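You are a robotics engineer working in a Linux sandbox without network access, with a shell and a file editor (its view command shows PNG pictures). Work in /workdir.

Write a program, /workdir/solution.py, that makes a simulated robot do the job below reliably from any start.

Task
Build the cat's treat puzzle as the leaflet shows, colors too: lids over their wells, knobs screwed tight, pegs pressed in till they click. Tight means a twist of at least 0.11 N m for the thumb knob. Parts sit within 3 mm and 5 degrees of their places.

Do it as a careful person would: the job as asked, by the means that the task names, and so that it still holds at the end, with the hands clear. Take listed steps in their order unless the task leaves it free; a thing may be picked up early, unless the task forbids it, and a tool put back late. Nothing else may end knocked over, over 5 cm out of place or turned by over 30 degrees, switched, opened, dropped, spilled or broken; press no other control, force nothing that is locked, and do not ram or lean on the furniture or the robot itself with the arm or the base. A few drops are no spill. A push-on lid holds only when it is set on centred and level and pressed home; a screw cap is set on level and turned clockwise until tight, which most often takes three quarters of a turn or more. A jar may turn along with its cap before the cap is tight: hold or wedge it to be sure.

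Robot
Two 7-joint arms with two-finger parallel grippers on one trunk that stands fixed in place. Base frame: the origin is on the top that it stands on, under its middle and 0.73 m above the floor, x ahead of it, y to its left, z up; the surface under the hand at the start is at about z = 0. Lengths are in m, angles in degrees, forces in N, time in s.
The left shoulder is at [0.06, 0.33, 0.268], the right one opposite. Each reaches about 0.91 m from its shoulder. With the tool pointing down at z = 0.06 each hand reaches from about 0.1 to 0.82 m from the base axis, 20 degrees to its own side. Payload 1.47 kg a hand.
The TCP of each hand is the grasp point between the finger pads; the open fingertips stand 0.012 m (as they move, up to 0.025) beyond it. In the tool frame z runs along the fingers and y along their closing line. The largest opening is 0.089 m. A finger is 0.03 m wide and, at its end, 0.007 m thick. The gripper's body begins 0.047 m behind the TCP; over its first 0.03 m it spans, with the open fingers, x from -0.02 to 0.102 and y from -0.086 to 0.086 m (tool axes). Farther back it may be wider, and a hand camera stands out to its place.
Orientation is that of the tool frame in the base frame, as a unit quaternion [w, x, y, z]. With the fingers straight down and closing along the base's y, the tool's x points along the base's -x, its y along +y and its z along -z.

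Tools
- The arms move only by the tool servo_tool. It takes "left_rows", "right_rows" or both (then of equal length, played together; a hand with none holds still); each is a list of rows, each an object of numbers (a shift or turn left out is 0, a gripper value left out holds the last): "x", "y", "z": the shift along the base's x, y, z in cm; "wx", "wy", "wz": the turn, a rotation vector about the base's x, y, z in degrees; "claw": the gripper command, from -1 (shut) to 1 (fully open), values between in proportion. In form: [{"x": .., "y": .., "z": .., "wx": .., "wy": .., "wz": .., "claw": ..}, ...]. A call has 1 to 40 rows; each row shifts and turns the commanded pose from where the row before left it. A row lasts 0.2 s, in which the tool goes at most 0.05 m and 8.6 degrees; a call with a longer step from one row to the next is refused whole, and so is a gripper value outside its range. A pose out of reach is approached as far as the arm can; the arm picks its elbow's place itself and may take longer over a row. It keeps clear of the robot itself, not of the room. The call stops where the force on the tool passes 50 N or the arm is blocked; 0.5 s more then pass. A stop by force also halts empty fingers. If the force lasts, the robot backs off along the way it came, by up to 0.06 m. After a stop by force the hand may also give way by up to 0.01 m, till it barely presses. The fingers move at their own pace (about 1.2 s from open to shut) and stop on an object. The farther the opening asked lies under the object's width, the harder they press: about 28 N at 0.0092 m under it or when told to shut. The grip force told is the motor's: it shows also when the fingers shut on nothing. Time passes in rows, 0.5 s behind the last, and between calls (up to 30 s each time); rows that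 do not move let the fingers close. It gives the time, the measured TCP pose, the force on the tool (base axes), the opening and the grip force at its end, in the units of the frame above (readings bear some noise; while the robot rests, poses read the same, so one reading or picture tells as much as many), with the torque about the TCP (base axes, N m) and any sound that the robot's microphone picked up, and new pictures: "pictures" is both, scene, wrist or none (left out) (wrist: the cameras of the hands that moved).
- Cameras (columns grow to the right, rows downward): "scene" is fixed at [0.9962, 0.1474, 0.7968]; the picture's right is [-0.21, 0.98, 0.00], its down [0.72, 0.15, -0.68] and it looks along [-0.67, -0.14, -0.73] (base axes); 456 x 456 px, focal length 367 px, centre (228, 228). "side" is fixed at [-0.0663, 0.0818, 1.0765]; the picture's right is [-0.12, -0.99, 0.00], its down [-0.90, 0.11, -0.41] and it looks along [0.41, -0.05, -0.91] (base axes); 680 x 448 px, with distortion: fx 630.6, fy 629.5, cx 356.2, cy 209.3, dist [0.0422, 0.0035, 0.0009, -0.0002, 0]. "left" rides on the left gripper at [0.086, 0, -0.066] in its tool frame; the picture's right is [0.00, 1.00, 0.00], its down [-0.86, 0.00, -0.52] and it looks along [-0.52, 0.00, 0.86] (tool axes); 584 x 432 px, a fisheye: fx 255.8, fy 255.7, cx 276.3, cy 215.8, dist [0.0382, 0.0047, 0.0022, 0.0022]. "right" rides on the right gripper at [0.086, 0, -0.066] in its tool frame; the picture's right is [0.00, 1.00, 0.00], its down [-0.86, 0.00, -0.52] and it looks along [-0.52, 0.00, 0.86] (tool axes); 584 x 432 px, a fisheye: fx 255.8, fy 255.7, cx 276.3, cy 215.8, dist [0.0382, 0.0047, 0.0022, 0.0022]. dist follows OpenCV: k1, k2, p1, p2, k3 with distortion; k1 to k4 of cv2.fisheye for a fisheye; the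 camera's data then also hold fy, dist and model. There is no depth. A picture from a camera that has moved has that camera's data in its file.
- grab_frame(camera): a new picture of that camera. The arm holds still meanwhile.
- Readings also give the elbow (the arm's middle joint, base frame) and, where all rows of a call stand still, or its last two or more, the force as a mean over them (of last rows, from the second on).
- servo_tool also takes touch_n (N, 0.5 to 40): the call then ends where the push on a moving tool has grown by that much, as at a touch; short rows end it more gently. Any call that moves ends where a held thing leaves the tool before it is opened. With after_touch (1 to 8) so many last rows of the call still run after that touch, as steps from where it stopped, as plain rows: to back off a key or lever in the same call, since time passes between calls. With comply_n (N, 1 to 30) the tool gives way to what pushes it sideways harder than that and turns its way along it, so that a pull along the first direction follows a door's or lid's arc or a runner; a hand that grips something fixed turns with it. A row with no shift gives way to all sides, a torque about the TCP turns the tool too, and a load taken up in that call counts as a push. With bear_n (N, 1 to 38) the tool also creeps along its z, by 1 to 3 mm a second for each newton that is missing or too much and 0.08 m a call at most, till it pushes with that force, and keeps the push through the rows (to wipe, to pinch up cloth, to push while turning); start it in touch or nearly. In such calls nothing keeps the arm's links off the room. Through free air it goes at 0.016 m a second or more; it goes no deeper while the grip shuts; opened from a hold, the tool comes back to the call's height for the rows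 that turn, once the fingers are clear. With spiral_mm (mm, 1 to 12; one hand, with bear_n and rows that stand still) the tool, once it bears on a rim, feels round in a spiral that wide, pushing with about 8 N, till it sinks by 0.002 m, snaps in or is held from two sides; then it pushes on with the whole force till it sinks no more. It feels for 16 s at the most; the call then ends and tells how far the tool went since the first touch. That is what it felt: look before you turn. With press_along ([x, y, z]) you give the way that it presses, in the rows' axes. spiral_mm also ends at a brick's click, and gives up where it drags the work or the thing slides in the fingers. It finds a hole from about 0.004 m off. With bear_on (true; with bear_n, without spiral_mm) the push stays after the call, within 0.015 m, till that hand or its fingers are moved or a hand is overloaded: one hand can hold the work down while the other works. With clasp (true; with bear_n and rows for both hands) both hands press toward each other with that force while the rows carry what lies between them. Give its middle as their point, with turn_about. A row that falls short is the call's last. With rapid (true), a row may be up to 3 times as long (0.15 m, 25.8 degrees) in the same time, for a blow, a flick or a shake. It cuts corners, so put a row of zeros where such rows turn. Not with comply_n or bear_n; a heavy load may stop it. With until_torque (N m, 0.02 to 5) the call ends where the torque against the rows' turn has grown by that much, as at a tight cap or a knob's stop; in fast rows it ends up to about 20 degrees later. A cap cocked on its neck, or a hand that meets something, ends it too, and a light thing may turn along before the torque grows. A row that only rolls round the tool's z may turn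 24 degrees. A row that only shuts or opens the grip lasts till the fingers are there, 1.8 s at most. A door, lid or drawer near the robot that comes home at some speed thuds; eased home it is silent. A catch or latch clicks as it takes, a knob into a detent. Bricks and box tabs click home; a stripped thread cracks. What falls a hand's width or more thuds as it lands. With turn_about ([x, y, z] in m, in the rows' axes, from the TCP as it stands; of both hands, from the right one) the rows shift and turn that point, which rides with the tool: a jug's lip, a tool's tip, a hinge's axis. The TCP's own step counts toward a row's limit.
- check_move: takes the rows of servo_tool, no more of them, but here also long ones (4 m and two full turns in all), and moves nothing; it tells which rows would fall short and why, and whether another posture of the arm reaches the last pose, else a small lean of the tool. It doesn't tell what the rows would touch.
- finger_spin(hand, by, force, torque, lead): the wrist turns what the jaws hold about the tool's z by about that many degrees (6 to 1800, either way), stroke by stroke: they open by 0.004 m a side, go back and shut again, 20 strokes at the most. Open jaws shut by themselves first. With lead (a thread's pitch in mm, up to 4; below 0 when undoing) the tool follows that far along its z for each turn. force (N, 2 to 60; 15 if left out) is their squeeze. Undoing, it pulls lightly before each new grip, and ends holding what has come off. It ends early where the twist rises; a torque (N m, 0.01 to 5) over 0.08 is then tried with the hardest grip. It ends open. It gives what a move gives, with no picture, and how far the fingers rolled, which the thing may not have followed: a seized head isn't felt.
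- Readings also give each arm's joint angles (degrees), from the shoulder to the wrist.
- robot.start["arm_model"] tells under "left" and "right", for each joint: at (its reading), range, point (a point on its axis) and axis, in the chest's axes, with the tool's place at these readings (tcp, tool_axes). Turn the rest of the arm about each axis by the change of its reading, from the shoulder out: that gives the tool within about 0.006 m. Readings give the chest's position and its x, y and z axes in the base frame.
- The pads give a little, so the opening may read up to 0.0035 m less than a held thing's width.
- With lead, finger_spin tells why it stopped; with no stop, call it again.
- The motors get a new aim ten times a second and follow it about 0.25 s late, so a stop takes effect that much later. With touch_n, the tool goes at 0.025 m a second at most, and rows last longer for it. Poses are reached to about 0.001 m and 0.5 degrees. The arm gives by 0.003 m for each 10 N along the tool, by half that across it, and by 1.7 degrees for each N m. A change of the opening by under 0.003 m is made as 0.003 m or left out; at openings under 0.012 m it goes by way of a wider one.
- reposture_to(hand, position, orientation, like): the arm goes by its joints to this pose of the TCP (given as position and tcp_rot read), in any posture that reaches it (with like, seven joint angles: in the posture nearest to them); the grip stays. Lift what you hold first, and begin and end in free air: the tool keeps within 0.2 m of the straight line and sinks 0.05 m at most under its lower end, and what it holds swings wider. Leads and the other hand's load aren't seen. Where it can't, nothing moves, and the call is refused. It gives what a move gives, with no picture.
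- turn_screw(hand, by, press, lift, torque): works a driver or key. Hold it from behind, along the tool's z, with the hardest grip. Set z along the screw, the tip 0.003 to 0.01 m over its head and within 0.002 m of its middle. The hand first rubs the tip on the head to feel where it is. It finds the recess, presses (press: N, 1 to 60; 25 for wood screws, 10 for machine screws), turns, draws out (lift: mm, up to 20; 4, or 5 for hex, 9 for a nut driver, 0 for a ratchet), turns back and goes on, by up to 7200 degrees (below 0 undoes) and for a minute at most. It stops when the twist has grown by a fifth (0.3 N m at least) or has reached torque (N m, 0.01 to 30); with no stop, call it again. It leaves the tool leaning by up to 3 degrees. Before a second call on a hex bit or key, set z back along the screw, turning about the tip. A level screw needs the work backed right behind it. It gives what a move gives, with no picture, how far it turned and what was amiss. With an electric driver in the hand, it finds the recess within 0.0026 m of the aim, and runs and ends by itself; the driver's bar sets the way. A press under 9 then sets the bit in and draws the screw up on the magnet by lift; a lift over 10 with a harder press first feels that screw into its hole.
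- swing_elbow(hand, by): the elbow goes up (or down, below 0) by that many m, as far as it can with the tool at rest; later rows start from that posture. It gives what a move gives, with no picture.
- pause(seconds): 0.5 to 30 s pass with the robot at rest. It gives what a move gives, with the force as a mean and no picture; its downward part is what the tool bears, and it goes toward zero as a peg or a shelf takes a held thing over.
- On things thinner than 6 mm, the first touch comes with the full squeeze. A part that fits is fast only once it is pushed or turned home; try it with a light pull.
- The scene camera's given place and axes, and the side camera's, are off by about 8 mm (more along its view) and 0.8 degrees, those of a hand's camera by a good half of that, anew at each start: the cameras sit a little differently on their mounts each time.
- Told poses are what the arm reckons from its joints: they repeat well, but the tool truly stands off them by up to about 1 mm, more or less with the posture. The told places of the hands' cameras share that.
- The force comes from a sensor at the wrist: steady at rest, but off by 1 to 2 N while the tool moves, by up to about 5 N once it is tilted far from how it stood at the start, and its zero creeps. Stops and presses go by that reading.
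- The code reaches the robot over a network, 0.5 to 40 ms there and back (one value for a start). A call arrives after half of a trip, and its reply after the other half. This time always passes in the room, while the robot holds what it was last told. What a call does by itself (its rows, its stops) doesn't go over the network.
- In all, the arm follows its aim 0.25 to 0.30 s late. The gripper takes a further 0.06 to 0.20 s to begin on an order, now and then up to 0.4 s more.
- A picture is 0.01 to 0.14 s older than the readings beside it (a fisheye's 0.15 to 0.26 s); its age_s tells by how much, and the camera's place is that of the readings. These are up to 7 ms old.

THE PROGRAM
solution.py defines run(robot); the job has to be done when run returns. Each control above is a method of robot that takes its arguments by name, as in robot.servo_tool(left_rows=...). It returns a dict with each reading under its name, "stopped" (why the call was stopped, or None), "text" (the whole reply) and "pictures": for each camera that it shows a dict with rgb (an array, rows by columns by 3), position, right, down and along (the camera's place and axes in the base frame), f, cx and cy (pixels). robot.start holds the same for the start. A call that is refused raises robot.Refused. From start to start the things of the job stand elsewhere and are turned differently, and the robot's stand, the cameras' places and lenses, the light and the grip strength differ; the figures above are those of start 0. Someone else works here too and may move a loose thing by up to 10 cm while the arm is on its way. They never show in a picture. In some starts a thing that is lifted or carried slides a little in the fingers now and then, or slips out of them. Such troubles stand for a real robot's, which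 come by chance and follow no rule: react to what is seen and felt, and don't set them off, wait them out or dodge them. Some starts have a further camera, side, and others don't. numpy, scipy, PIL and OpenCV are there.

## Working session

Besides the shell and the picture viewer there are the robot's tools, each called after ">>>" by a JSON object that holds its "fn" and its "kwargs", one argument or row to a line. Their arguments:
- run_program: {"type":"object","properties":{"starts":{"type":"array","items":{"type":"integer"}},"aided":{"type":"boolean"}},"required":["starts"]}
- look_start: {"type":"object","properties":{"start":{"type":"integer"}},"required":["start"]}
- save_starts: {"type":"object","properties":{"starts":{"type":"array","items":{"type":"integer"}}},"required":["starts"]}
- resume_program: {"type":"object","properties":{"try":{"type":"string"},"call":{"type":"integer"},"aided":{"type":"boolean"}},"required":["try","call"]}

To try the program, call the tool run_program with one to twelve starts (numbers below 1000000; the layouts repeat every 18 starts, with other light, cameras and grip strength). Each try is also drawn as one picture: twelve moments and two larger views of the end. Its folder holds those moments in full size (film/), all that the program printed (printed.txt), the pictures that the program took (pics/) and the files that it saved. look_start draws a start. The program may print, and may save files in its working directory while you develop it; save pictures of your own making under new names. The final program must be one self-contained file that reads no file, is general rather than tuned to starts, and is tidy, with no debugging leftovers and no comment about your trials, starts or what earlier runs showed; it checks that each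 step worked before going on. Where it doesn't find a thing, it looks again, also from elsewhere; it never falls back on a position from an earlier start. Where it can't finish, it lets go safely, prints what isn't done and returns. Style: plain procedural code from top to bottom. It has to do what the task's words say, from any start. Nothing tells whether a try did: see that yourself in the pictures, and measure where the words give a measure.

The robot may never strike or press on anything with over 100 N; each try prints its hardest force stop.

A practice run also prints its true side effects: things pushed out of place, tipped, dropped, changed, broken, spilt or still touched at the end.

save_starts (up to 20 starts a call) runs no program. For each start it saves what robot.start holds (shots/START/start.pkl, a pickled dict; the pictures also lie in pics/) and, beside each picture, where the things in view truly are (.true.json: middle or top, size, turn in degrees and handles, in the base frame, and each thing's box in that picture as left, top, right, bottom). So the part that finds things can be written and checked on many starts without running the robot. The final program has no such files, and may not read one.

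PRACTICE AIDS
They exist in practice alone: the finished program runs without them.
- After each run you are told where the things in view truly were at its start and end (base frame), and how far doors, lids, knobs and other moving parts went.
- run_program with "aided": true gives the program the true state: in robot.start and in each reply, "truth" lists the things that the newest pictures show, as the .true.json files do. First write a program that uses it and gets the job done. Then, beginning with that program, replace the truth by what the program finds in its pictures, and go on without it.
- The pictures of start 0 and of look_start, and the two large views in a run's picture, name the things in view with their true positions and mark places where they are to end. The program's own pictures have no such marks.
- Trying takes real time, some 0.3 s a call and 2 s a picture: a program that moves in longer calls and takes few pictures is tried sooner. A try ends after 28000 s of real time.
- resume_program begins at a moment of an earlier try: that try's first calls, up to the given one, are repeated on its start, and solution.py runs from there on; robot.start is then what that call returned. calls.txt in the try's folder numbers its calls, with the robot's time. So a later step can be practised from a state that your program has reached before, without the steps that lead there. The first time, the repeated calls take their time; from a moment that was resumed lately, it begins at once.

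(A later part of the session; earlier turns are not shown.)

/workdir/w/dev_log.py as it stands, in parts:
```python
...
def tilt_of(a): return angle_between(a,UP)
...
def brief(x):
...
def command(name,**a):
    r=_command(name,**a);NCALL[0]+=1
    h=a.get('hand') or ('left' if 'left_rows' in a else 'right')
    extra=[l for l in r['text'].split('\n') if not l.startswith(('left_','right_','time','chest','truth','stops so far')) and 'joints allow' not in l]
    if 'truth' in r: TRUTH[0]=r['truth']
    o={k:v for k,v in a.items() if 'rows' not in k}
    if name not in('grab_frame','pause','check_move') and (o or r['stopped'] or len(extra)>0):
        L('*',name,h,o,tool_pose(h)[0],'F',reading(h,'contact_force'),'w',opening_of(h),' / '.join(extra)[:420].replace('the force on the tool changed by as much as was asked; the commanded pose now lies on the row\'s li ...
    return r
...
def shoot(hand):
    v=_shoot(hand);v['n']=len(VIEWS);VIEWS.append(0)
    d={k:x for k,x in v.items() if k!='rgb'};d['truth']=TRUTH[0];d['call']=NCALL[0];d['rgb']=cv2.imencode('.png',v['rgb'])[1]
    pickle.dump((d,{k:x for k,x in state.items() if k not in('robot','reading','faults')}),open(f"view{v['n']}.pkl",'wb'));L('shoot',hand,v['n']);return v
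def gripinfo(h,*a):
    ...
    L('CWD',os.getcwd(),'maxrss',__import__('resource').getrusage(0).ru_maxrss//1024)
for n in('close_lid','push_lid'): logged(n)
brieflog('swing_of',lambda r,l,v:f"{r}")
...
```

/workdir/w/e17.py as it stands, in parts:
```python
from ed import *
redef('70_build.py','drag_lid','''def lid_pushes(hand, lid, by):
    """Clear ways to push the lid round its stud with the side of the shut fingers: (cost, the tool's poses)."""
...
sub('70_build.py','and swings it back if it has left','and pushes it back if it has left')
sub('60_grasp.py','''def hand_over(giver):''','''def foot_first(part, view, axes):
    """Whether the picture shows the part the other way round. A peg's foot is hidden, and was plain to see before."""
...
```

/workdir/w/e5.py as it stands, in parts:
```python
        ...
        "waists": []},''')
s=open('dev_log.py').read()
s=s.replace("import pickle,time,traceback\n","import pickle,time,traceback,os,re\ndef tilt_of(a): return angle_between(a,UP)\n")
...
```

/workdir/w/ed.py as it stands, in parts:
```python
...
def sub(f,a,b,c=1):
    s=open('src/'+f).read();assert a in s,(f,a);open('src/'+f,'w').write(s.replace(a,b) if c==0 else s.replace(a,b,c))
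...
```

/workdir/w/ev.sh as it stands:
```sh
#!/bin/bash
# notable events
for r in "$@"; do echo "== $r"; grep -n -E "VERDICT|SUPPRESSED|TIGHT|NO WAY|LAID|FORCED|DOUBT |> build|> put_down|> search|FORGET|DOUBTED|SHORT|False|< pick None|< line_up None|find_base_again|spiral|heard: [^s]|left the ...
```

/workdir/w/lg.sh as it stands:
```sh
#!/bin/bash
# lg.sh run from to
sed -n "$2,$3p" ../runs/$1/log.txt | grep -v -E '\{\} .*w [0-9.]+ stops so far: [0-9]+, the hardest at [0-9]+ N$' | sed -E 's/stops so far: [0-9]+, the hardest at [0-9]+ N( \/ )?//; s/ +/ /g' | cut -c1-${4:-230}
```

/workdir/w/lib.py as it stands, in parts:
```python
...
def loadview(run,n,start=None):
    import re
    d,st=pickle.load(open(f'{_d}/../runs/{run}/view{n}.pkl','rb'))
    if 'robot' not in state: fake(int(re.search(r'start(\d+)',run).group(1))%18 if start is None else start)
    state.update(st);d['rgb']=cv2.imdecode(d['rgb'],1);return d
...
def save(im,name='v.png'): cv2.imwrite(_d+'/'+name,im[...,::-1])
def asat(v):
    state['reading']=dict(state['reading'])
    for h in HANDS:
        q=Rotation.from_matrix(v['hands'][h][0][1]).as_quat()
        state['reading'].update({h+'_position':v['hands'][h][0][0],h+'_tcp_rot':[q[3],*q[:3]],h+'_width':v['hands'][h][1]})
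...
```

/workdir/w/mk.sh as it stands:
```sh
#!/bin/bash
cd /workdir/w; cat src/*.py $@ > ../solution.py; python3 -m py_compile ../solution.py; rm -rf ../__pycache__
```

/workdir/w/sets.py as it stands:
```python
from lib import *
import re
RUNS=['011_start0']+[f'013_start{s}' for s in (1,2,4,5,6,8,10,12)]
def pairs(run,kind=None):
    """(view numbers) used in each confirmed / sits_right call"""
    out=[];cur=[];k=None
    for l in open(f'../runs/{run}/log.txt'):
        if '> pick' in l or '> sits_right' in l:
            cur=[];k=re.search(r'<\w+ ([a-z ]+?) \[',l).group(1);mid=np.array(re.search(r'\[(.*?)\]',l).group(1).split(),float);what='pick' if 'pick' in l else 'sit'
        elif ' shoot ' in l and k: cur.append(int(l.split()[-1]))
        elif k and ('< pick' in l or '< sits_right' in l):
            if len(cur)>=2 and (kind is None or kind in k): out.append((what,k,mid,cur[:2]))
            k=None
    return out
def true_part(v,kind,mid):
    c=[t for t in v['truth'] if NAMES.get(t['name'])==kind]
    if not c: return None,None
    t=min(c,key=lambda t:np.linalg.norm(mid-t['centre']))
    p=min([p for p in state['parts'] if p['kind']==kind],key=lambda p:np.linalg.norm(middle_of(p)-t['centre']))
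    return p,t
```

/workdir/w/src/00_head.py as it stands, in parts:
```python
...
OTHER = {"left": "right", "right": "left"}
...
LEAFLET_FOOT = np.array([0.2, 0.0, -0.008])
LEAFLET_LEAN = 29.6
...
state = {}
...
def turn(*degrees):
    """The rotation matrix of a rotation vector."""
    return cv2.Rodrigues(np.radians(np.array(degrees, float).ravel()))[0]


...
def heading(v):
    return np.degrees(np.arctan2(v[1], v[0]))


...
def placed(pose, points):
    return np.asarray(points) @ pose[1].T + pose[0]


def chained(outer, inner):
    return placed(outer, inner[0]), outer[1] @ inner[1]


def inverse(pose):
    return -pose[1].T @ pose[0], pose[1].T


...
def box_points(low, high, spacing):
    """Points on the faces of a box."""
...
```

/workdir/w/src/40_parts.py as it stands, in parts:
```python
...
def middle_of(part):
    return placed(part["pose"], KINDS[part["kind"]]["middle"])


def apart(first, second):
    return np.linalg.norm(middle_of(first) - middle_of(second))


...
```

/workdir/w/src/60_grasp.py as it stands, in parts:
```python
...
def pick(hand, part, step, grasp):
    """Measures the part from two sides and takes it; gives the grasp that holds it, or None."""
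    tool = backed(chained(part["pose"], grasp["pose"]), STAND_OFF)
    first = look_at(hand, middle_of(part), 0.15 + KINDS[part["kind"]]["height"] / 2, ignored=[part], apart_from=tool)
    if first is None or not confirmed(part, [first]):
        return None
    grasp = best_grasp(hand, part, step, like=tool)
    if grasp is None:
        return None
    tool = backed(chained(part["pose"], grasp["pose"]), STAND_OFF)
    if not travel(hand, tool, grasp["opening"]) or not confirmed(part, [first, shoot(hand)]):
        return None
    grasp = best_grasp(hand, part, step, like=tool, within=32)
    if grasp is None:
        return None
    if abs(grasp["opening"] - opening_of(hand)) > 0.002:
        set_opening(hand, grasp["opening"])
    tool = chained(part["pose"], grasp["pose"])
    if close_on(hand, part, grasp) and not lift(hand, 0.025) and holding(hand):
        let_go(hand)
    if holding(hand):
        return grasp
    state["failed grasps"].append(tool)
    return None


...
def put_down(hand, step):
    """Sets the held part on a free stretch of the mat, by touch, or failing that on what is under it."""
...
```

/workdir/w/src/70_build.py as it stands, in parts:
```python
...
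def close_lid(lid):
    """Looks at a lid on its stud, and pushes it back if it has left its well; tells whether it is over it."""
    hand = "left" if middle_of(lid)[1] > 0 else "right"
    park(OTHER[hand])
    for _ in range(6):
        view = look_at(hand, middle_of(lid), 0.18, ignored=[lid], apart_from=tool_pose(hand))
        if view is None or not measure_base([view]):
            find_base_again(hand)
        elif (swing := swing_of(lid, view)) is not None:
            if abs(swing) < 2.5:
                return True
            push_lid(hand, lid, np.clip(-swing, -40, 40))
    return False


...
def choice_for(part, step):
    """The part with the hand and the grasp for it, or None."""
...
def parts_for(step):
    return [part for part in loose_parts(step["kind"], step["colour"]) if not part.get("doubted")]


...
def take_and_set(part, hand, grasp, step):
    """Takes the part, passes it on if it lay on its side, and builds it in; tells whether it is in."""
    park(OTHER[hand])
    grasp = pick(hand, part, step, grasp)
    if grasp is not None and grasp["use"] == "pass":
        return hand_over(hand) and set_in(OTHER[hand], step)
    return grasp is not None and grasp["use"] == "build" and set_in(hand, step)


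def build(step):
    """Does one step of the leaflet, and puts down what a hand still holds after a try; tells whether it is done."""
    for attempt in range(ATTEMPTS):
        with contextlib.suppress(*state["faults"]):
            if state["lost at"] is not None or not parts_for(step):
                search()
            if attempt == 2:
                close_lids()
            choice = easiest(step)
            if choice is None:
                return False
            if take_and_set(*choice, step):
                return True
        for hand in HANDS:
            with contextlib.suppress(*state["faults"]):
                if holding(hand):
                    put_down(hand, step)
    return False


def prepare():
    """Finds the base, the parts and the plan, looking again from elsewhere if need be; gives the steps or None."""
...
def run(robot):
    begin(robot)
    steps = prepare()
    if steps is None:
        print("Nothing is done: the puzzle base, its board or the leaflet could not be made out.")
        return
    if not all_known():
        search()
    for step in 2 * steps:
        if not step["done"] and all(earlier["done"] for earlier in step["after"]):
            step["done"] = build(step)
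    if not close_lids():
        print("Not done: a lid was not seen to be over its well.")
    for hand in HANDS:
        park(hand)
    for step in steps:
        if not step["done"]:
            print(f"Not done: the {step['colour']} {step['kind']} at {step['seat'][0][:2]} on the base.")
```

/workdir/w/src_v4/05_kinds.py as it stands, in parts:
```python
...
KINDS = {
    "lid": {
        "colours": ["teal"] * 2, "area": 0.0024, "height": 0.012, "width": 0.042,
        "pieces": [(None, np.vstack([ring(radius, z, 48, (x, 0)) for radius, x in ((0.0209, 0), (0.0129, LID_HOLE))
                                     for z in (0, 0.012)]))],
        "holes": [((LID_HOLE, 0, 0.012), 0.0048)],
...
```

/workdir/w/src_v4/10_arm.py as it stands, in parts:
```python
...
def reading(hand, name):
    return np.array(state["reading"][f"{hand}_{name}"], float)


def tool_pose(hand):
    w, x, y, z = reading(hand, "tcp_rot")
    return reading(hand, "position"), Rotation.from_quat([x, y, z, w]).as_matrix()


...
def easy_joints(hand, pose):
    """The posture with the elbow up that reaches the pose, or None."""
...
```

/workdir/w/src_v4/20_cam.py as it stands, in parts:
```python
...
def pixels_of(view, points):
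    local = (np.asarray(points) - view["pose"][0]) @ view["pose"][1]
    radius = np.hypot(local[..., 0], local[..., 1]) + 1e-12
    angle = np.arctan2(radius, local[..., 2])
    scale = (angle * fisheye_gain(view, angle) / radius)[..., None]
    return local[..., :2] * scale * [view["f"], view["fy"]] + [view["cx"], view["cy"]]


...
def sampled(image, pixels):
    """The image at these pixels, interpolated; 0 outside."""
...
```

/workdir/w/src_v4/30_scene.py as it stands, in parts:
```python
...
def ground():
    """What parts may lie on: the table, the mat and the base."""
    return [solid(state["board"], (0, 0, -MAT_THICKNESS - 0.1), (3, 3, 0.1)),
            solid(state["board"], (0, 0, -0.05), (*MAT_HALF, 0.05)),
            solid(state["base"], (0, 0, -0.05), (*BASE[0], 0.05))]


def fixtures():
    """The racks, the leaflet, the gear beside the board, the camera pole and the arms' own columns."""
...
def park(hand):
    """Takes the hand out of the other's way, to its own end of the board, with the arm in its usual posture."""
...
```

```bash
cd /workdir/w; sed -n 893,925p ../runs/020_start1511/log.txt | grep -v rims | cut -c1-600 | sed -E 's/ +/ /g'; python3 - <<'EOF'
import pickle,glob
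from sets import *
ns=sorted(int(f.split('view')[-1][:-4]) for f in glob.glob('../runs/020_start1511/view*.pkl'))[-6:]
for n in ns:
    v=loadview('020_start1511',n);t=v['hands']['left'][0];print(n,v['call'],t[0],round(heading(-t[1][:,0])),round(180-tilt_of(t[1][:,2])),easy_joints('left',t).round())
print(state['robot'].start['arm_model']['left']['range'])
EOF
```

```text
 558 1212.4 measure_base True [ 0.3638 -0.0005 0.0337] [ 0.14 -0.21 0.24]
 558 1212.4 fit sits_right [0.51 0.56] 101 moved [0.6 0.8 0.2] [ 0.1 -0. 0.3]
 558 1212.4 fit best_fit [0.51 0.57] 103 moved [0.6 0.9 0.4] [ 0.6 -0.3 0.5]
 558 1212.4 fit best_fit [0.38 0.43] 48 moved [0.6 0.8 0.5] [ 0.6 -0.3 1. ]
 558 1212.4 fit best_fit [0.36 0.4 ] 41 moved [0.5 0.9 0.5] [ 0.7 -0.2 -6.2]
 558 1212.4 fit best_fit [0.33 0.37] 28 moved [0.5 0.8 0.5] [ 0.6 -0.3 4.6]
 558 1212.4 fit best_fit [0.32 0.4 ] 31 moved [0.5 0.8 0.5] [ 0.6 -0.3 -0.1]
 558 1212.4 fit best_fit [0.32 0.39] 30 moved [0.6 0.8 0.5] [ 0.4 -0.3 -1.5]
 558 1212.4 fit best_fit [0.32 0.38] 28 moved [0.6 0.9 0.5] [ 0.6 -0.3 0.5]
 558 1212.4 fit best_fit [0.37 0.38] 37 moved [0.6 1. 0.5] [ 0.8 -0.3 1.2]
 558 1212.4 fit best_fit [0.37 0.43] 47 moved [0.6 0.8 0.5] [ 0.6 -0.3 0.7]
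 558 1212.4 < sits_right True cpu1.0 
 558 1212.4 < set_in True cpu1.8 
 558 1212.4 < build True cpu3.1 
 558 1212.4 > push_lid (left,<teal lid [0.3657 0.0006 0.0397] tilt0.3 yaw90.2>,-7.258480070456959)
 561 1221.0 * servo_tool left {'touch_n': 4} [ 0.3941 -0.0148 0.0654] F [-0.3 -0.4 0. ] w 0.0 stopped in row 8 (left hand): TOUCH
 563 1223.9 < push_lid None cpu0.7 
 563 1223.9 > push_lid (left,<teal lid [0.3653 0.0976 0.0399] tilt0.3 yaw90.2>,-13.963378454660312)
 563 1223.9 < push_lid None cpu0.6 
 563 1223.9 > close_lid (<teal lid [0.3657 0.0006 0.0397] tilt0.3 yaw90.2>)
 566 1228.5 shoot left 98
 566 1228.5 measure_base True [ 0.3642 -0.0007 0.0337] [ 0.14 -0.21 0.24]
 566 1228.5 swing_of -0.26538998581779083
 566 1228.5 < close_lid True cpu0.9 
 566 1228.5 > close_lid (<teal lid [0.3657 0.0974 0.0399] tilt0.3 yaw90.2>)
 569 1232.3 shoot left 99
 569 1232.3 measure_base True [ 0.3637 -0.0008 0.0342] [ 0.14 -0.21 0.14]
 569 1232.3 swing_of -1.9278142515297532
 569 1232.3 < close_lid True cpu0.8 
 570 1236.3 * servo_tool left {} [0.3603 0.2349 0.1987] F [-0.3 -0.3 -0.5] w 0.0441 left hand out of reach, approached as far as the arm can: row 12 (row 12: joint 2, 7 at its end (1 is at the shoulder); short by 0.018 m and 8.0 degrees) / the left forearm leant on something, up to 46 N / stopped in row 13 (left hand): the arm was blocked (forearm on something outside); the commanded pose is now the measured one
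 571 1236.3 VERDICT OK [] []
94 538 [0.3283 0.2615 0.1386] 141 0 [ 26. -33. -12. 162.  -9.  51. -18.]
95 547 [0.4323 0.0714 0.1605] 90 1 [ 50.   2. -15. 127.  -0.  52. -55.]
96 555 [0.4309 0.0717 0.19  ] 90 1 [ 50.  -1. -15. 125.  -1.  56. -54.]
97 558 [0.4017 0.0545 0.1824] 30 15 [ 58.  -5. -13. 132. -20.  51. -93.]
98 566 [ 0.341  -0.0138  0.1226] 30 15 [ 71.   4. -14. 132. -20.  45. -79.]
99 569 [0.3355 0.0963 0.1226] 0 15 [  54.  -17.  -10.  157.  -26.   32. -116.]
[[-175.0, 175.0], [-116.0, 118.0], [-175.0, 175.0], [-3.0, 181.0], [-175.0, 175.0], [-95.0, 178.0], [-175.0, 175.0]]
```

```bash
cd /workdir/w; python3 - <<'EOF'
s=open('dev_log.py').read()
s=s.replace("""    if name not in('grab_frame','pause','check_move') and (o or""","""    if name not in('grab_frame','pause','check_move'):
        J=reading(h,'joint angles');E=easy_joints(h,tool_pose(h));open('joints.txt','a').write(f"{NCALL[0]} {h} {J.round().tolist()} easy {E is not None and E.round().tolist()} elbow {reading(h,'elbow').round(2).tolist()} {brief(tool_pose(h))}\\n")
    if name not in('grab_frame','pause','check_move') and (o or""")
open('dev_log.py','w').write(s)
EOF
./mk.sh dev_log.py; grep -c -E "leant|blocked|out of reach" ../runs/01[3-9]*/log.txt ../runs/02*/log.txt | grep -v ":0"; n=$(grep -A3 "> read_leaflet" ../runs/020_start1511/log.txt | grep shoot | awk '{print $NF}' | head -1); python3 - <<EOF
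from sets import *
v=loadview('020_start1511',$n)
leaflet = chained(state["board"], (LEAFLET_FOOT, turn(0, LEAFLET_LEAN, 0)))
h,s=np.meshgrid(np.arange(0.31,-0.01,-0.0005),np.arange(0.22,-0.22,-0.0005),indexing='ij')
save(sampled(v['rgb'],pixels_of(v,placed(leaflet,np.stack([0*h,s,h],-1)))).astype(np.uint8))
EOF
```

```text
../runs/013_start12/log.txt:1
../runs/013_start4/log.txt:2
../runs/013_start6/log.txt:4
../runs/013_start7/log.txt:1
../runs/013_start8/log.txt:1
../runs/015_start3/log.txt:1
../runs/017_start1107/log.txt:39
../runs/017_start1405/log.txt:16
../runs/017_start1410/log.txt:1
../runs/018_start1405/log.txt:2
../runs/018_start1501/log.txt:12
../runs/020_start1511/log.txt:2
```

View /workdir/w/v.png

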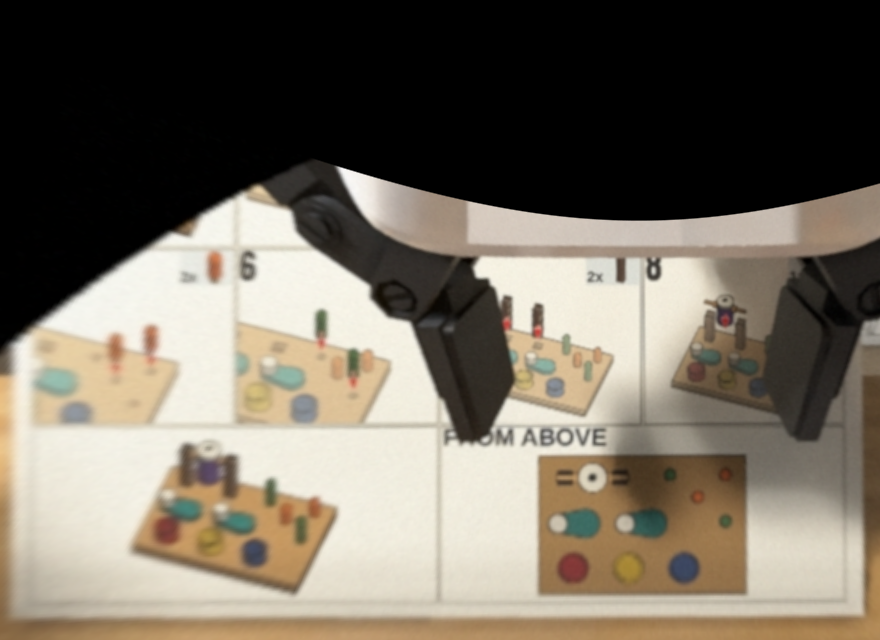

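```bash
cd /workdir/w; ./lg.sh 020_start1509 544 549 170; grep -n -E "leant|blocked|out of reach" ../runs/018_start1501/log.txt ../runs/018_start1405/log.txt ../runs/017_start1107/log.txt ../runs/015_start3/log.txt| sed -E 's/.*start//; s/ +/ /g; s/log.txt//; s/F \[.*out of reach, approached as far as the arm can//; s/\(1 is at the shoulder\)//g; s/\* servo_tool//' | cut -c1-190 | awk 'NR<=16||NR%5==0'; n=$(sed -n 1,544p ../runs/020_start1509/log.txt | grep shoot | tail -1 | awk '{print $NF}'); cat > t78.py <<'EOF'
from sets import *
import sys
v=loadview(sys.argv[1],int(sys.argv[2]));asat(v)
im=np.full((700,1200,3),255,np.uint8)
def px(p): l=placed(inverse(state['board']),p);return (int(600-l[1]*1100),int(380-l[0]*1100))
for b in ground()[1:]+fixtures():
    P=placed(b[0],box_points(-b[1],b[1],1));cv2.polylines(im,[cv2.convexHull(np.array([px(p) for p in P]))],True,(0,0,0))
for p in state['parts']:
    for c,P in KINDS[p['kind']]['pieces']: cv2.polylines(im,[cv2.convexHull(np.array([px(q) for q in placed(p['pose'],P)]))],True,(0,150,0) if 'seat' in p else (255,0,0))
    if 'seat' not in p: cv2.putText(im,p['kind'],px(middle_of(p)),0,0.4,(0,0,255));print(p['kind'],middle_of(p),round(tilt_of(p['pose'][1][:,2])))
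save(im)
EOF
python3 t78.py 020_start1509 $n; echo $n
```

```text
 346 874.1 > build (<step short peg orange [ 0.04 -0.08 -0.012]>)
 346 874.1 best_grasp right <orange short peg [ 0.5109 -0.2359 0.0182] tilt89.7 yaw-8.8> None 
 346 874.1 best_grasp left <orange short peg [ 0.5109 -0.2359 0.0182] tilt89.7 yaw-8.8> None 
 346 874.1 < build False cpu4.4 
 346 874.1 > build (<step tall peg green [ 0.072 -0.04 -0.012]>)
 346 874.1 best_grasp right <green tall peg [ 0.5177 -0.1214 0.0172] tilt91.4 yaw-26.1> <move w0.018 c2.19 room5.1 op0.030> [[ 0.5141 -0.1287 0.0392] tilt36.4 yaw-116.1]
1501/:814: 511 1134.0  right {'touch_n': 4} [0.398 0.2535 0.118 ] : row 10 (row 10: joint 1 at its end ; short by 0.006 m and 0.0 degrees)
1501/:817: 516 1155.8  left {} [0.3734 0.3412 0.2051] : row 17 (row 17: joint 6, 7 at its end ; short by 0.001 m and 6.0 degrees)
1501/:819: 517 1156.8  left {'touch_n': 8} [0.3725 0.3423 0.2084] : row 1 (row 1: joint 6, 7 at its end ; short by 0.018 m and 0.0 degrees)
1501/:821: 519 1159.2  left {} [0.3718 0.3427 0.2114] : row 2 (row 2: joint 6, 7 at its end ; short by 0.01 m and 0.0 degrees)
1501/:823: 521 1163.8  left {} [0.3638 0.3453 0.2091] : row 12 (row 12: joint 6, 7 at its end ; short by 0.002 m and 3.0 degrees)
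1501/:824: 523 1166.5  left {} [0.3632 0.3465 0.2183] : row 4 (row 4: joint 6, 7 at its end ; short by 0.025 m and 0.0 degrees)
1501/:840: 525 1168.4  left {} [0.3621 0.3479 0.2282] : row 2 (row 2: joint 6, 7 at its end ; short by 0.01 m and 0.0 degrees)
1501/:850: 527 1173.5  left {} [0.3622 0.3495 0.2363] : row 6 (row 6: joint 6, 7 at its end ; short by 0.018 m and 0.0 degrees)
1501/:851: 529 1177.4  left {} [0.361 0.3501 0.2427] : row 7 (row 7: joint 6, 7 at its end ; short by 0.022 m and 0.0 degrees)
1501/:868: 530 1178.6  left {'touch_n': 8} [0.36 0.352 0.2521] : row 1 (row 1: joint 6, 7 at its end ; short by 0.012 m and 0.0 degrees)
1501/:874: 534 1185.5  left {} [0.3591 0.3537 0.259 ] : row 4 (row 4: joint 6, 7 at its end ; short by 0.037 m and 0.0 degrees)
1501/:876: 535 1186.6  left {'touch_n': 8} [0.3578 0.3556 0.2684] : row 1 (row 1: joint 6, 7 at its end ; short by 0.021 m and 0.0 degrees)
1405/:85: 81 160.3  right {} [ 0.3328 -0.0845 0.2307] : row 12 (row 12: joint 2, 7 at its end ; short by 0.011 m and 3.0 degrees)
1405/:472: 283 692.5  left {} [0.3047 0.2142 0.0866] : row 6 (row 6: the arm would meet the robot's body; short by 0.005 m and 0.0 degrees)
1107/:208: 160 294.9  left {'touch_n': 4} [0.1643 0.3286 0.0463] : row 12 (row 12: the arm would meet the robot's body; short by 0.004 m and 0.0 degrees)
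1107/:233: 171 314.7  left {} [0.1656 0.3278 0.0414] : row 2 (row 2: the arm would meet the robot's body; short by 0.005 m and 0.0 degrees)
1107/:248: 176 320.1  left {} [0.1657 0.3278 0.0416] : row 1 (row 1: the arm would meet the robot's body; short by 0.007 m and 0.0 degrees)
1107/:254: 181 324.4  left {} [0.1657 0.3278 0.0417] : row 1 (row 1: the arm would meet the robot's body; short by 0.007 m and 0.0 degrees)
1107/:261: 186 328.5  left {} [0.1658 0.3278 0.0417] : row 1 (row 1: the arm would meet the robot's body; short by 0.007 m and 0.0 degrees)
1107/:292: 205 356.4  left {} [0.1673 0.3283 0.0438] : row 3 (row 3: the arm would meet the robot's body; short by 0.006 m and 0.0 degrees)
1107/:307: 210 361.9  left {} [0.1674 0.328 0.0446] : row 1 (row 1: the arm would meet the robot's body; short by 0.007 m and 0.0 degrees)
1107/:314: 215 366.2  left {} [0.1674 0.328 0.0446] : row 1 (row 1: the arm would meet the robot's body; short by 0.007 m and 0.0 degrees)
1107/:320: 220 370.4  left {} [0.1674 0.328 0.0446] : row 1 (row 1: the arm would meet the robot's body; short by 0.007 m and 0.0 degrees)
short peg [ 0.5109 -0.2359  0.0182] 90
tall peg [ 0.5177 -0.1214  0.0172] 91
tall peg [ 0.5573 -0.2545  0.0147] 104
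post [0.4759 0.2794 0.0571] 0
post [0.4752 0.3499 0.0578] 1
drum [0.3355 0.3344 0.0441] 0
67
```

View /workdir/w/v.png

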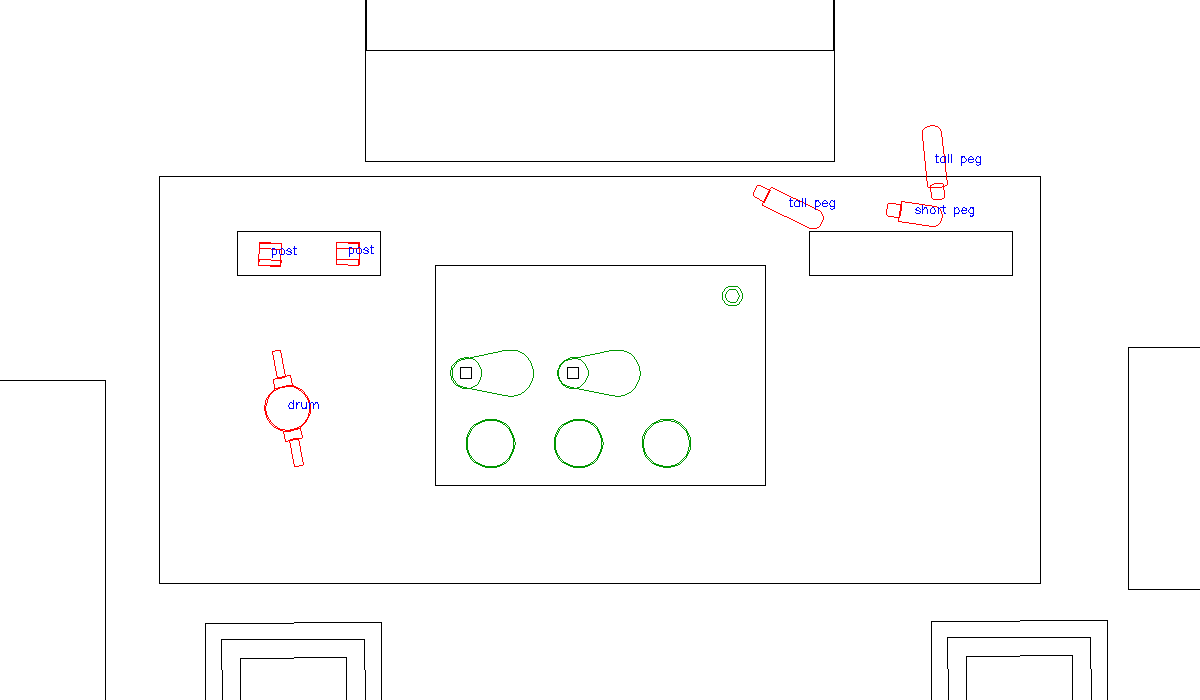

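```bash
cd /workdir/w; cat > e18.py <<'EOF'
from ed import *
sub('70_build.py','''def build(step):''','''def make_room(step):
    """Lays aside a loose part that lies close to one needed for this step; tells whether there is one to take."""
    def distance(other):
        return min((apart(other, part) for part in parts_for(step)), default=1.0)

    neighbours = [(part, its) for its in state["steps"] for part in parts_for(its) if 0 < distance(part) < 0.09]
    for part, its in sorted(neighbours, key=lambda neighbour: distance(neighbour[0])):
        if (choice := choice_for(part, its)) is not None:
            _, hand, grasp = choice
            if pick(hand, part, its, grasp) is not None:
                put_down(hand, its)
            return True
    return False


def build(step):''')
sub('70_build.py','''            if choice is None:
                return False
            if take_and_set(*choice, step):
''','''            if choice is None and not make_room(step):
                return False
            if choice is not None and take_and_set(*choice, step):
''')
sub('70_build.py','''    park(OTHER[hand])
    grasp = pick(hand, part, step, grasp)
''','''    grasp = pick(hand, part, step, grasp)
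''')
sub('60_grasp.py','''gives the grasp that holds it, or None."""
''','''gives the grasp that holds it, or None."""
    park(OTHER[hand])
''')
sub('70_build.py','''    steps = prepare()
''','''    steps = state["steps"] = prepare()
''')
EOF
python3 e18.py; sed -i "s/for n in('close_lid',/for n in('make_room','close_lid',/; s/if k not in('robot','reading','faults')/if k not in('robot','reading','faults','steps')/" dev_log.py; sed -i 's/|> put_down|/|> put_down|> make_room|> push_lid|out of reach|/' ev.sh; ./mk.sh dev_log.py
```

```text
(no output)
```

>>> {"fn": "run_program", "kwargs": {
  "starts": [1511,1501,15,16,17,8],
  "aided": true
}}

```text
start 1511: the program ran to its end; ended at 1225 s after 613 calls; force stops 0; side effects: none; picture: runs/021_start1511/film.png
truly, at the start (base frame, m): treat cup middle [0.212, 0.23, 0.028], turned 18.0 degrees; treat cup middle [0.229, 0.409, 0.026], turned -113.0 degrees; treat cup middle [0.201, 0.149, 0.028], turned -33.0 degrees; swivel lid middle [0.346, -0.228, 0.015], turned -69.0 degrees; swivel lid middle [0.419, -0.365, 0.015], turned -154.0 degrees; forked post middle [0.475, 0.3, 0.059], turned -90.0 degrees; forked post middle [0.475, 0.23, 0.059], turned -90.0 degrees; tipping drum middle [0.327, 0.261, 0.045], turned 141.0 degrees; tall peg middle [0.493, -0.009, 0.018], turned -175.0 degrees; short peg middle [0.439, -0.278, 0.018], turned 170.0 degrees; short peg middle [0.53, -0.284, 0.018], turned 107.0 degrees; tall peg middle [0.524, -0.382, 0.018], turned 96.0 degrees; thumb knob middle [0.191, -0.086, 0.019], turned 36.0 degrees; thumb knob middle [0.299, -0.372, 0.019], turned 46.0 degrees; puzzle base middle [0.365, 0.0, 0.033], turned -90.0 degrees; blue project board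 middle [0.36, 0.0, 0.013], turned -90.0 degrees
truly, at the end (base frame, m): treat cup middle [0.304, 0.1, 0.039], turned 48.0 degrees; treat cup middle [0.304, 0.021, 0.039], turned -145.0 degrees; treat cup middle [0.304, -0.059, 0.039], turned 26.0 degrees; swivel lid middle [0.368, 0.001, 0.04], turned -91.0 degrees; swivel lid middle [0.368, 0.098, 0.04], turned -92.0 degrees; forked post middle [0.433, 0.032, 0.07], turned -90.0 degrees; forked post middle [0.434, 0.112, 0.07], turned -91.0 degrees; tipping drum middle [0.434, 0.072, 0.096], turned 90.0 degrees; tall peg middle [0.37, -0.12, 0.056], turned -175.0 degrees; short peg middle [0.405, -0.08, 0.047], turned 132.0 degrees; short peg middle [0.437, -0.12, 0.047], turned -111.0 degrees; tall peg middle [0.437, -0.04, 0.056], turned -159.0 degrees; thumb knob middle [0.368, 0.122, 0.057], turned 18.0 degrees; thumb knob middle [0.368, 0.025, 0.057], turned 47.0 degrees; address label middle [0.24, 0.51, 0.077], turned -90.0 degrees; label feeder middle [0.266, 0.51, 0.04], turned -90.0 degrees

start 1501: the program ran to its end; ended at 1646 s after 804 calls; force stops 1, the hardest at 50 N; side effects: none; picture: runs/021_start1501/film.png
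truly, at the start (base frame, m): treat cup middle [0.233, 0.282, 0.028], turned -48.0 degrees; treat cup middle [0.186, 0.421, 0.028], turned -61.0 degrees; treat cup middle [0.202, 0.197, 0.028], turned -127.0 degrees; swivel lid middle [0.556, -0.229, 0.013], turned 137.0 degrees; swivel lid middle [0.34, -0.342, 0.015], turned 63.0 degrees; forked post middle [0.475, 0.35, 0.059], turned -90.0 degrees; forked post middle [0.475, 0.28, 0.059], turned -90.0 degrees; tipping drum middle [0.505, 0.435, 0.045], turned -84.0 degrees; tall peg middle [0.509, -0.16, 0.018], turned -171.0 degrees; short peg middle [0.432, -0.195, 0.018], turned 166.0 degrees; short peg middle [0.511, -0.297, 0.018], turned 166.0 degrees; tall peg middle [0.435, -0.256, 0.018], turned -164.0 degrees; thumb knob middle [0.314, -0.207, 0.019], turned 116.0 degrees; thumb knob middle [0.256, -0.247, 0.019], turned -56.0 degrees; puzzle base middle [0.365, 0.05, 0.033], turned -90.0 degrees; blue project board middle [0.36, 0.05, 0.013], turned -90.0 degrees
truly, at the end (base frame, m): treat cup middle [0.303, 0.15, 0.039], turned -44.0 degrees; treat cup middle [0.304, 0.07, 0.039], turned -122.0 degrees; treat cup middle [0.303, -0.01, 0.039], turned -108.0 degrees; swivel lid middle [0.367, 0.052, 0.04], turned -91.0 degrees; swivel lid middle [0.376, 0.151, 0.04], turned -71.0 degrees; forked post middle [0.434, 0.162, 0.07], turned -90.0 degrees; forked post middle [0.434, 0.082, 0.07], turned -90.0 degrees; tipping drum middle [0.434, 0.122, 0.096], turned -90.0 degrees; tall peg middle [0.437, 0.01, 0.056], turned 92.0 degrees; short peg middle [0.405, -0.03, 0.047], turned -101.0 degrees; short peg middle [0.437, -0.07, 0.047], turned -128.0 degrees; tall peg middle [0.37, -0.069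, 0.056], turned 156.0 degrees; thumb knob middle [0.367, 0.172, 0.057], turned 137.0 degrees; thumb knob middle [0.367, 0.075, 0.057], turned -18.0 degrees; red shorts middle [0.303, -0.529, 0.034], its own corners (two of the hem, then the upper outer ends) [[0.258, -0.519, 0.001], [0.267, -0.648, 0.001], [0.371, -0.648, 0.005], [0.397, -0.499, 0.002]], the middle of its top edge [0.324, -0.605, 0.001], 18% lying open; address label middle [0.24, 0.56, 0.077], turned -90.0 degrees
Not done: a lid was not seen to be over its well.

start 15: the program ran to its end; ended at 1351 s after 675 calls; force stops 0; side effects: none; picture: runs/021_start15/film.png
truly, at the start (base frame, m): treat cup middle [0.228, -0.049, 0.028], turned 100.0 degrees; treat cup middle [0.193, 0.266, 0.028], turned 94.0 degrees; treat cup middle [0.215, 0.059, 0.028], turned 130.0 degrees; swivel lid middle [0.41, -0.198, 0.015], turned 131.0 degrees; swivel lid middle [0.537, -0.35, 0.015], turned -55.0 degrees; forked post middle [0.475, 0.35, 0.059], turned -90.0 degrees; forked post middle [0.475, 0.28, 0.059], turned -90.0 degrees; tipping drum middle [0.335, 0.335, 0.045], turned 11.0 degrees; tall peg middle [0.517, -0.122, 0.018], turned 154.0 degrees; short peg middle [0.318, -0.382, 0.009], turned 74.0 degrees; short peg middle [0.511, -0.236, 0.018], turned 171.0 degrees; tall peg middle [0.557, -0.254, 0.015], turned -32.0 degrees; thumb knob middle [0.187, 0.134, 0.019], turned -161.0 degrees; thumb knob middle [0.236, -0.292, 0.019], turned 47.0 degrees; puzzle base middle [0.365, 0.05, 0.033], turned -90.0 degrees; blue project board middle [0.36, 0.05, 0.013], turned -90.0 degrees
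truly, at the end (base frame, m): treat cup middle [0.303, 0.151, 0.039], turned 132.0 degrees; treat cup middle [0.302, 0.07, 0.039], turned 43.0 degrees; treat cup middle [0.302, -0.01, 0.039], turned 132.0 degrees; swivel lid middle [0.367, 0.052, 0.04], turned -90.0 degrees; swivel lid middle [0.367, 0.149, 0.04], turned -90.0 degrees; forked post middle [0.432, 0.083, 0.07], turned -89.0 degrees; forked post middle [0.432, 0.163, 0.07], turned -90.0 degrees; tipping drum middle [0.433, 0.123, 0.096], turned -90.0 degrees; tall peg middle [0.436, 0.011, 0.056], turned -115.0 degrees; short peg middle [0.437, -0.069, 0.047], turned -40.0 degrees; short peg middle [0.405, -0.029, 0.047], turned -137.0 degrees; tall peg middle [0.37, -0.069, 0.056], turned -169.0 degrees; thumb knob middle [0.366, 0.173, 0.057], turned -147.0 degrees; thumb knob middle [0.366, 0.076, 0.057], turned 150.0 degrees; red shorts middle [0.303, -0.529, 0.034], its own corners (two of the hem, then the upper outer ends) [[0.258, -0.519, 0.001], [0.267, -0.648, 0.001], [0.371, -0.648, 0.005], [0.397, -0.499, 0.002]], the middle of its top edge [0.324, -0.605, 0.001], 18% lying open; address label middle [0.24, 0.56, 0.077], turned -90.0 degrees

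start 16: the program ran to its end; ended at 1315 s after 623 calls; force stops 0; side effects: none; picture: runs/021_start16/film.png
truly, at the start (base frame, m): treat cup middle [0.241, 0.316, 0.028], turned 126.0 degrees; treat cup middle [0.209, 0.175, 0.028], turned -11.0 degrees; treat cup middle [0.187, 0.413, 0.028], turned -171.0 degrees; swivel lid middle [0.343, -0.177, 0.015], turned -86.0 degrees; swivel lid middle [0.402, -0.327, 0.015], turned 23.0 degrees; forked post middle [0.475, 0.35, 0.059], turned -90.0 degrees; forked post middle [0.475, 0.28, 0.059], turned -90.0 degrees; tipping drum middle [0.399, 0.393, 0.045], turned -98.0 degrees; tall peg middle [0.522, -0.076, 0.018], turned -179.0 degrees; short peg middle [0.33, -0.262, 0.018], turned -155.0 degrees; short peg middle [0.597, -0.365, 0.009], turned -41.0 degrees; tall peg middle [0.515, -0.236, 0.018], turned 172.0 degrees; thumb knob middle [0.195, -0.173, 0.019], turned 95.0 degrees; thumb knob middle [0.288, -0.28, 0.019], turned -55.0 degrees; puzzle base middle [0.365, 0.05, 0.033], turned -90.0 degrees; blue project board middle [0.36, 0.05, 0.013], turned -90.0 degrees
truly, at the end (base frame, m): treat cup middle [0.304, 0.15, 0.039], turned 134.0 degrees; treat cup middle [0.304, 0.07, 0.039], turned 1.0 degrees; treat cup middle [0.304, -0.009, 0.039], turned -169.0 degrees; swivel lid middle [0.367, 0.148, 0.04], turned -92.0 degrees; swivel lid middle [0.368, 0.051, 0.04], turned -90.0 degrees; forked post middle [0.433, 0.082, 0.07], turned -90.0 degrees; forked post middle [0.433, 0.162, 0.07], turned -90.0 degrees; tipping drum middle [0.434, 0.122, 0.096], turned -90.0 degrees; tall peg middle [0.437, 0.01, 0.056], turned -94.0 degrees; short peg middle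 [0.437, -0.07, 0.047], turned -172.0 degrees; short peg middle [0.405, -0.03, 0.047], turned 151.0 degrees; tall peg middle [0.37, -0.07, 0.056], turned 135.0 degrees; thumb knob middle [0.367, 0.172, 0.057], turned -71.0 degrees; thumb knob middle [0.367, 0.075, 0.057], turned -24.0 degrees; red shorts middle [0.303, -0.529, 0.034], its own corners (two of the hem, then the upper outer ends) [[0.258, -0.519, 0.001], [0.267, -0.648, 0.001], [0.371, -0.648, 0.005], [0.397, -0.499, 0.002]], the middle of its top edge [0.324, -0.605, 0.001], 18% lying open; address label middle [0.24, 0.56, 0.077], turned -90.0 degrees

start 17: the program ran to its end; ended at 1212 s after 617 calls; force stops 0; side effects: none; picture: runs/021_start17/film.png
truly, at the start (base frame, m): treat cup middle [0.212, 0.23, 0.028], turned 18.0 degrees; treat cup middle [0.229, 0.408, 0.026], turned -113.0 degrees; treat cup middle [0.201, 0.149, 0.028], turned -33.0 degrees; swivel lid middle [0.346, -0.228, 0.015], turned -69.0 degrees; swivel lid middle [0.418, -0.365, 0.015], turned -154.0 degrees; forked post middle [0.475, 0.3, 0.059], turned -90.0 degrees; forked post middle [0.475, 0.23, 0.059], turned -90.0 degrees; tipping drum middle [0.327, 0.261, 0.045], turned 141.0 degrees; tall peg middle [0.493, -0.009, 0.018], turned -175.0 degrees; short peg middle [0.439, -0.278, 0.018], turned 170.0 degrees; short peg middle [0.53, -0.285, 0.018], turned 107.0 degrees; tall peg middle [0.524, -0.382, 0.018], turned 96.0 degrees; thumb knob middle [0.191, -0.086, 0.019], turned 36.0 degrees; thumb knob middle [0.299, -0.372, 0.019], turned 46.0 degrees; puzzle base middle [0.365, 0.0, 0.033], turned -90.0 degrees; blue project board middle [0.36, 0.0, 0.013], turned -90.0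 degrees
truly, at the end (base frame, m): treat cup middle [0.303, 0.099, 0.039], turned -3.0 degrees; treat cup middle [0.303, 0.019, 0.039], turned 142.0 degrees; treat cup middle [0.302, -0.061, 0.039], turned -12.0 degrees; swivel lid middle [0.367, 0.0, 0.04], turned -90.0 degrees; swivel lid middle [0.367, 0.097, 0.04], turned -89.0 degrees; forked post middle [0.432, 0.031, 0.07], turned -90.0 degrees; forked post middle [0.432, 0.112, 0.07], turned -90.0 degrees; tipping drum middle [0.433, 0.07, 0.096], turned 90.0 degrees; tall peg middle [0.37, -0.121, 0.056], turned -158.0 degrees; short peg middle [0.405, -0.08, 0.047], turned -124.0 degrees; short peg middle [0.437, -0.12, 0.047], turned -159.0 degrees; tall peg middle [0.437, -0.04, 0.056], turned -175.0 degrees; thumb knob middle [0.366, 0.121, 0.057], turned 3.0 degrees; thumb knob middle [0.367, 0.024, 0.057], turned 37.0 degrees; address label middle [0.24, 0.51, 0.077], turned -90.0 degrees; label feeder middle [0.266, 0.51, 0.04], turned -90.0 degrees

start 8: the program ran to its end; ended at 1208 s after 573 calls; force stops 0; side effects: none; picture: runs/021_start8/film.png
truly, at the start (base frame, m): treat cup middle [0.26, 0.246, 0.028], turned 83.0 degrees; treat cup middle [0.301, 0.316, 0.028], turned -11.0 degrees; treat cup middle [0.207, 0.416, 0.028], turned -112.0 degrees; swivel lid middle [0.552, -0.194, 0.014], turned -1.0 degrees; swivel lid middle [0.387, -0.289, 0.015], turned 161.0 degrees; forked post middle [0.475, 0.35, 0.059], turned -90.0 degrees; forked post middle [0.475, 0.28, 0.059], turned -90.0 degrees; tipping drum middle [0.386, 0.331, 0.045], turned -70.0 degrees; tall peg middle [0.415, -0.139, 0.018], turned 91.0 degrees; short peg middle [0.347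, -0.368, 0.013], turned -132.0 degrees; short peg middle [0.435, -0.212, 0.018], turned 167.0 degrees; tall peg middle [0.555, -0.229, 0.015], turned 52.0 degrees; thumb knob middle [0.196, -0.055, 0.019], turned -68.0 degrees; thumb knob middle [0.306, -0.321, 0.019], turned -76.0 degrees; puzzle base middle [0.365, 0.05, 0.033], turned -90.0 degrees; blue project board middle [0.36, 0.05, 0.013], turned -90.0 degrees
truly, at the end (base frame, m): treat cup middle [0.302, 0.15, 0.039], turned 87.0 degrees; treat cup middle [0.303, 0.07, 0.039], turned -87.0 degrees; treat cup middle [0.303, -0.011, 0.039], turned -173.0 degrees; swivel lid middle [0.367, 0.051, 0.04], turned -89.0 degrees; swivel lid middle [0.366, 0.148, 0.04], turned -91.0 degrees; forked post middle [0.432, 0.082, 0.07], turned -90.0 degrees; forked post middle [0.433, 0.162, 0.07], turned -90.0 degrees; tipping drum middle [0.433, 0.123, 0.096], turned -90.0 degrees; tall peg middle [0.437, 0.01, 0.056], turned -120.0 degrees; short peg middle [0.405, -0.03, 0.047], turned -96.0 degrees; short peg middle [0.437, -0.07, 0.047], turned -158.0 degrees; tall peg middle [0.586, -0.182, 0.009], turned 58.0 degrees; thumb knob middle [0.366, 0.172, 0.057], turned -24.0 degrees; thumb knob middle [0.367, 0.075, 0.057], turned 126.0 degrees; red shorts middle [0.304, -0.529, 0.034], its own corners (two of the hem, then the upper outer ends) [[0.258, -0.519, 0.001], [0.267, -0.648, 0.001], [0.371, -0.647, 0.005], [0.397, -0.499, 0.002]], the middle of its top edge [0.324, -0.605, 0.001], 18% lying open; address label middle [0.24, 0.56, 0.077], turned -90.0 degrees
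Not done: the green tall peg at [ 0.005 -0.12 ] on the base.
```

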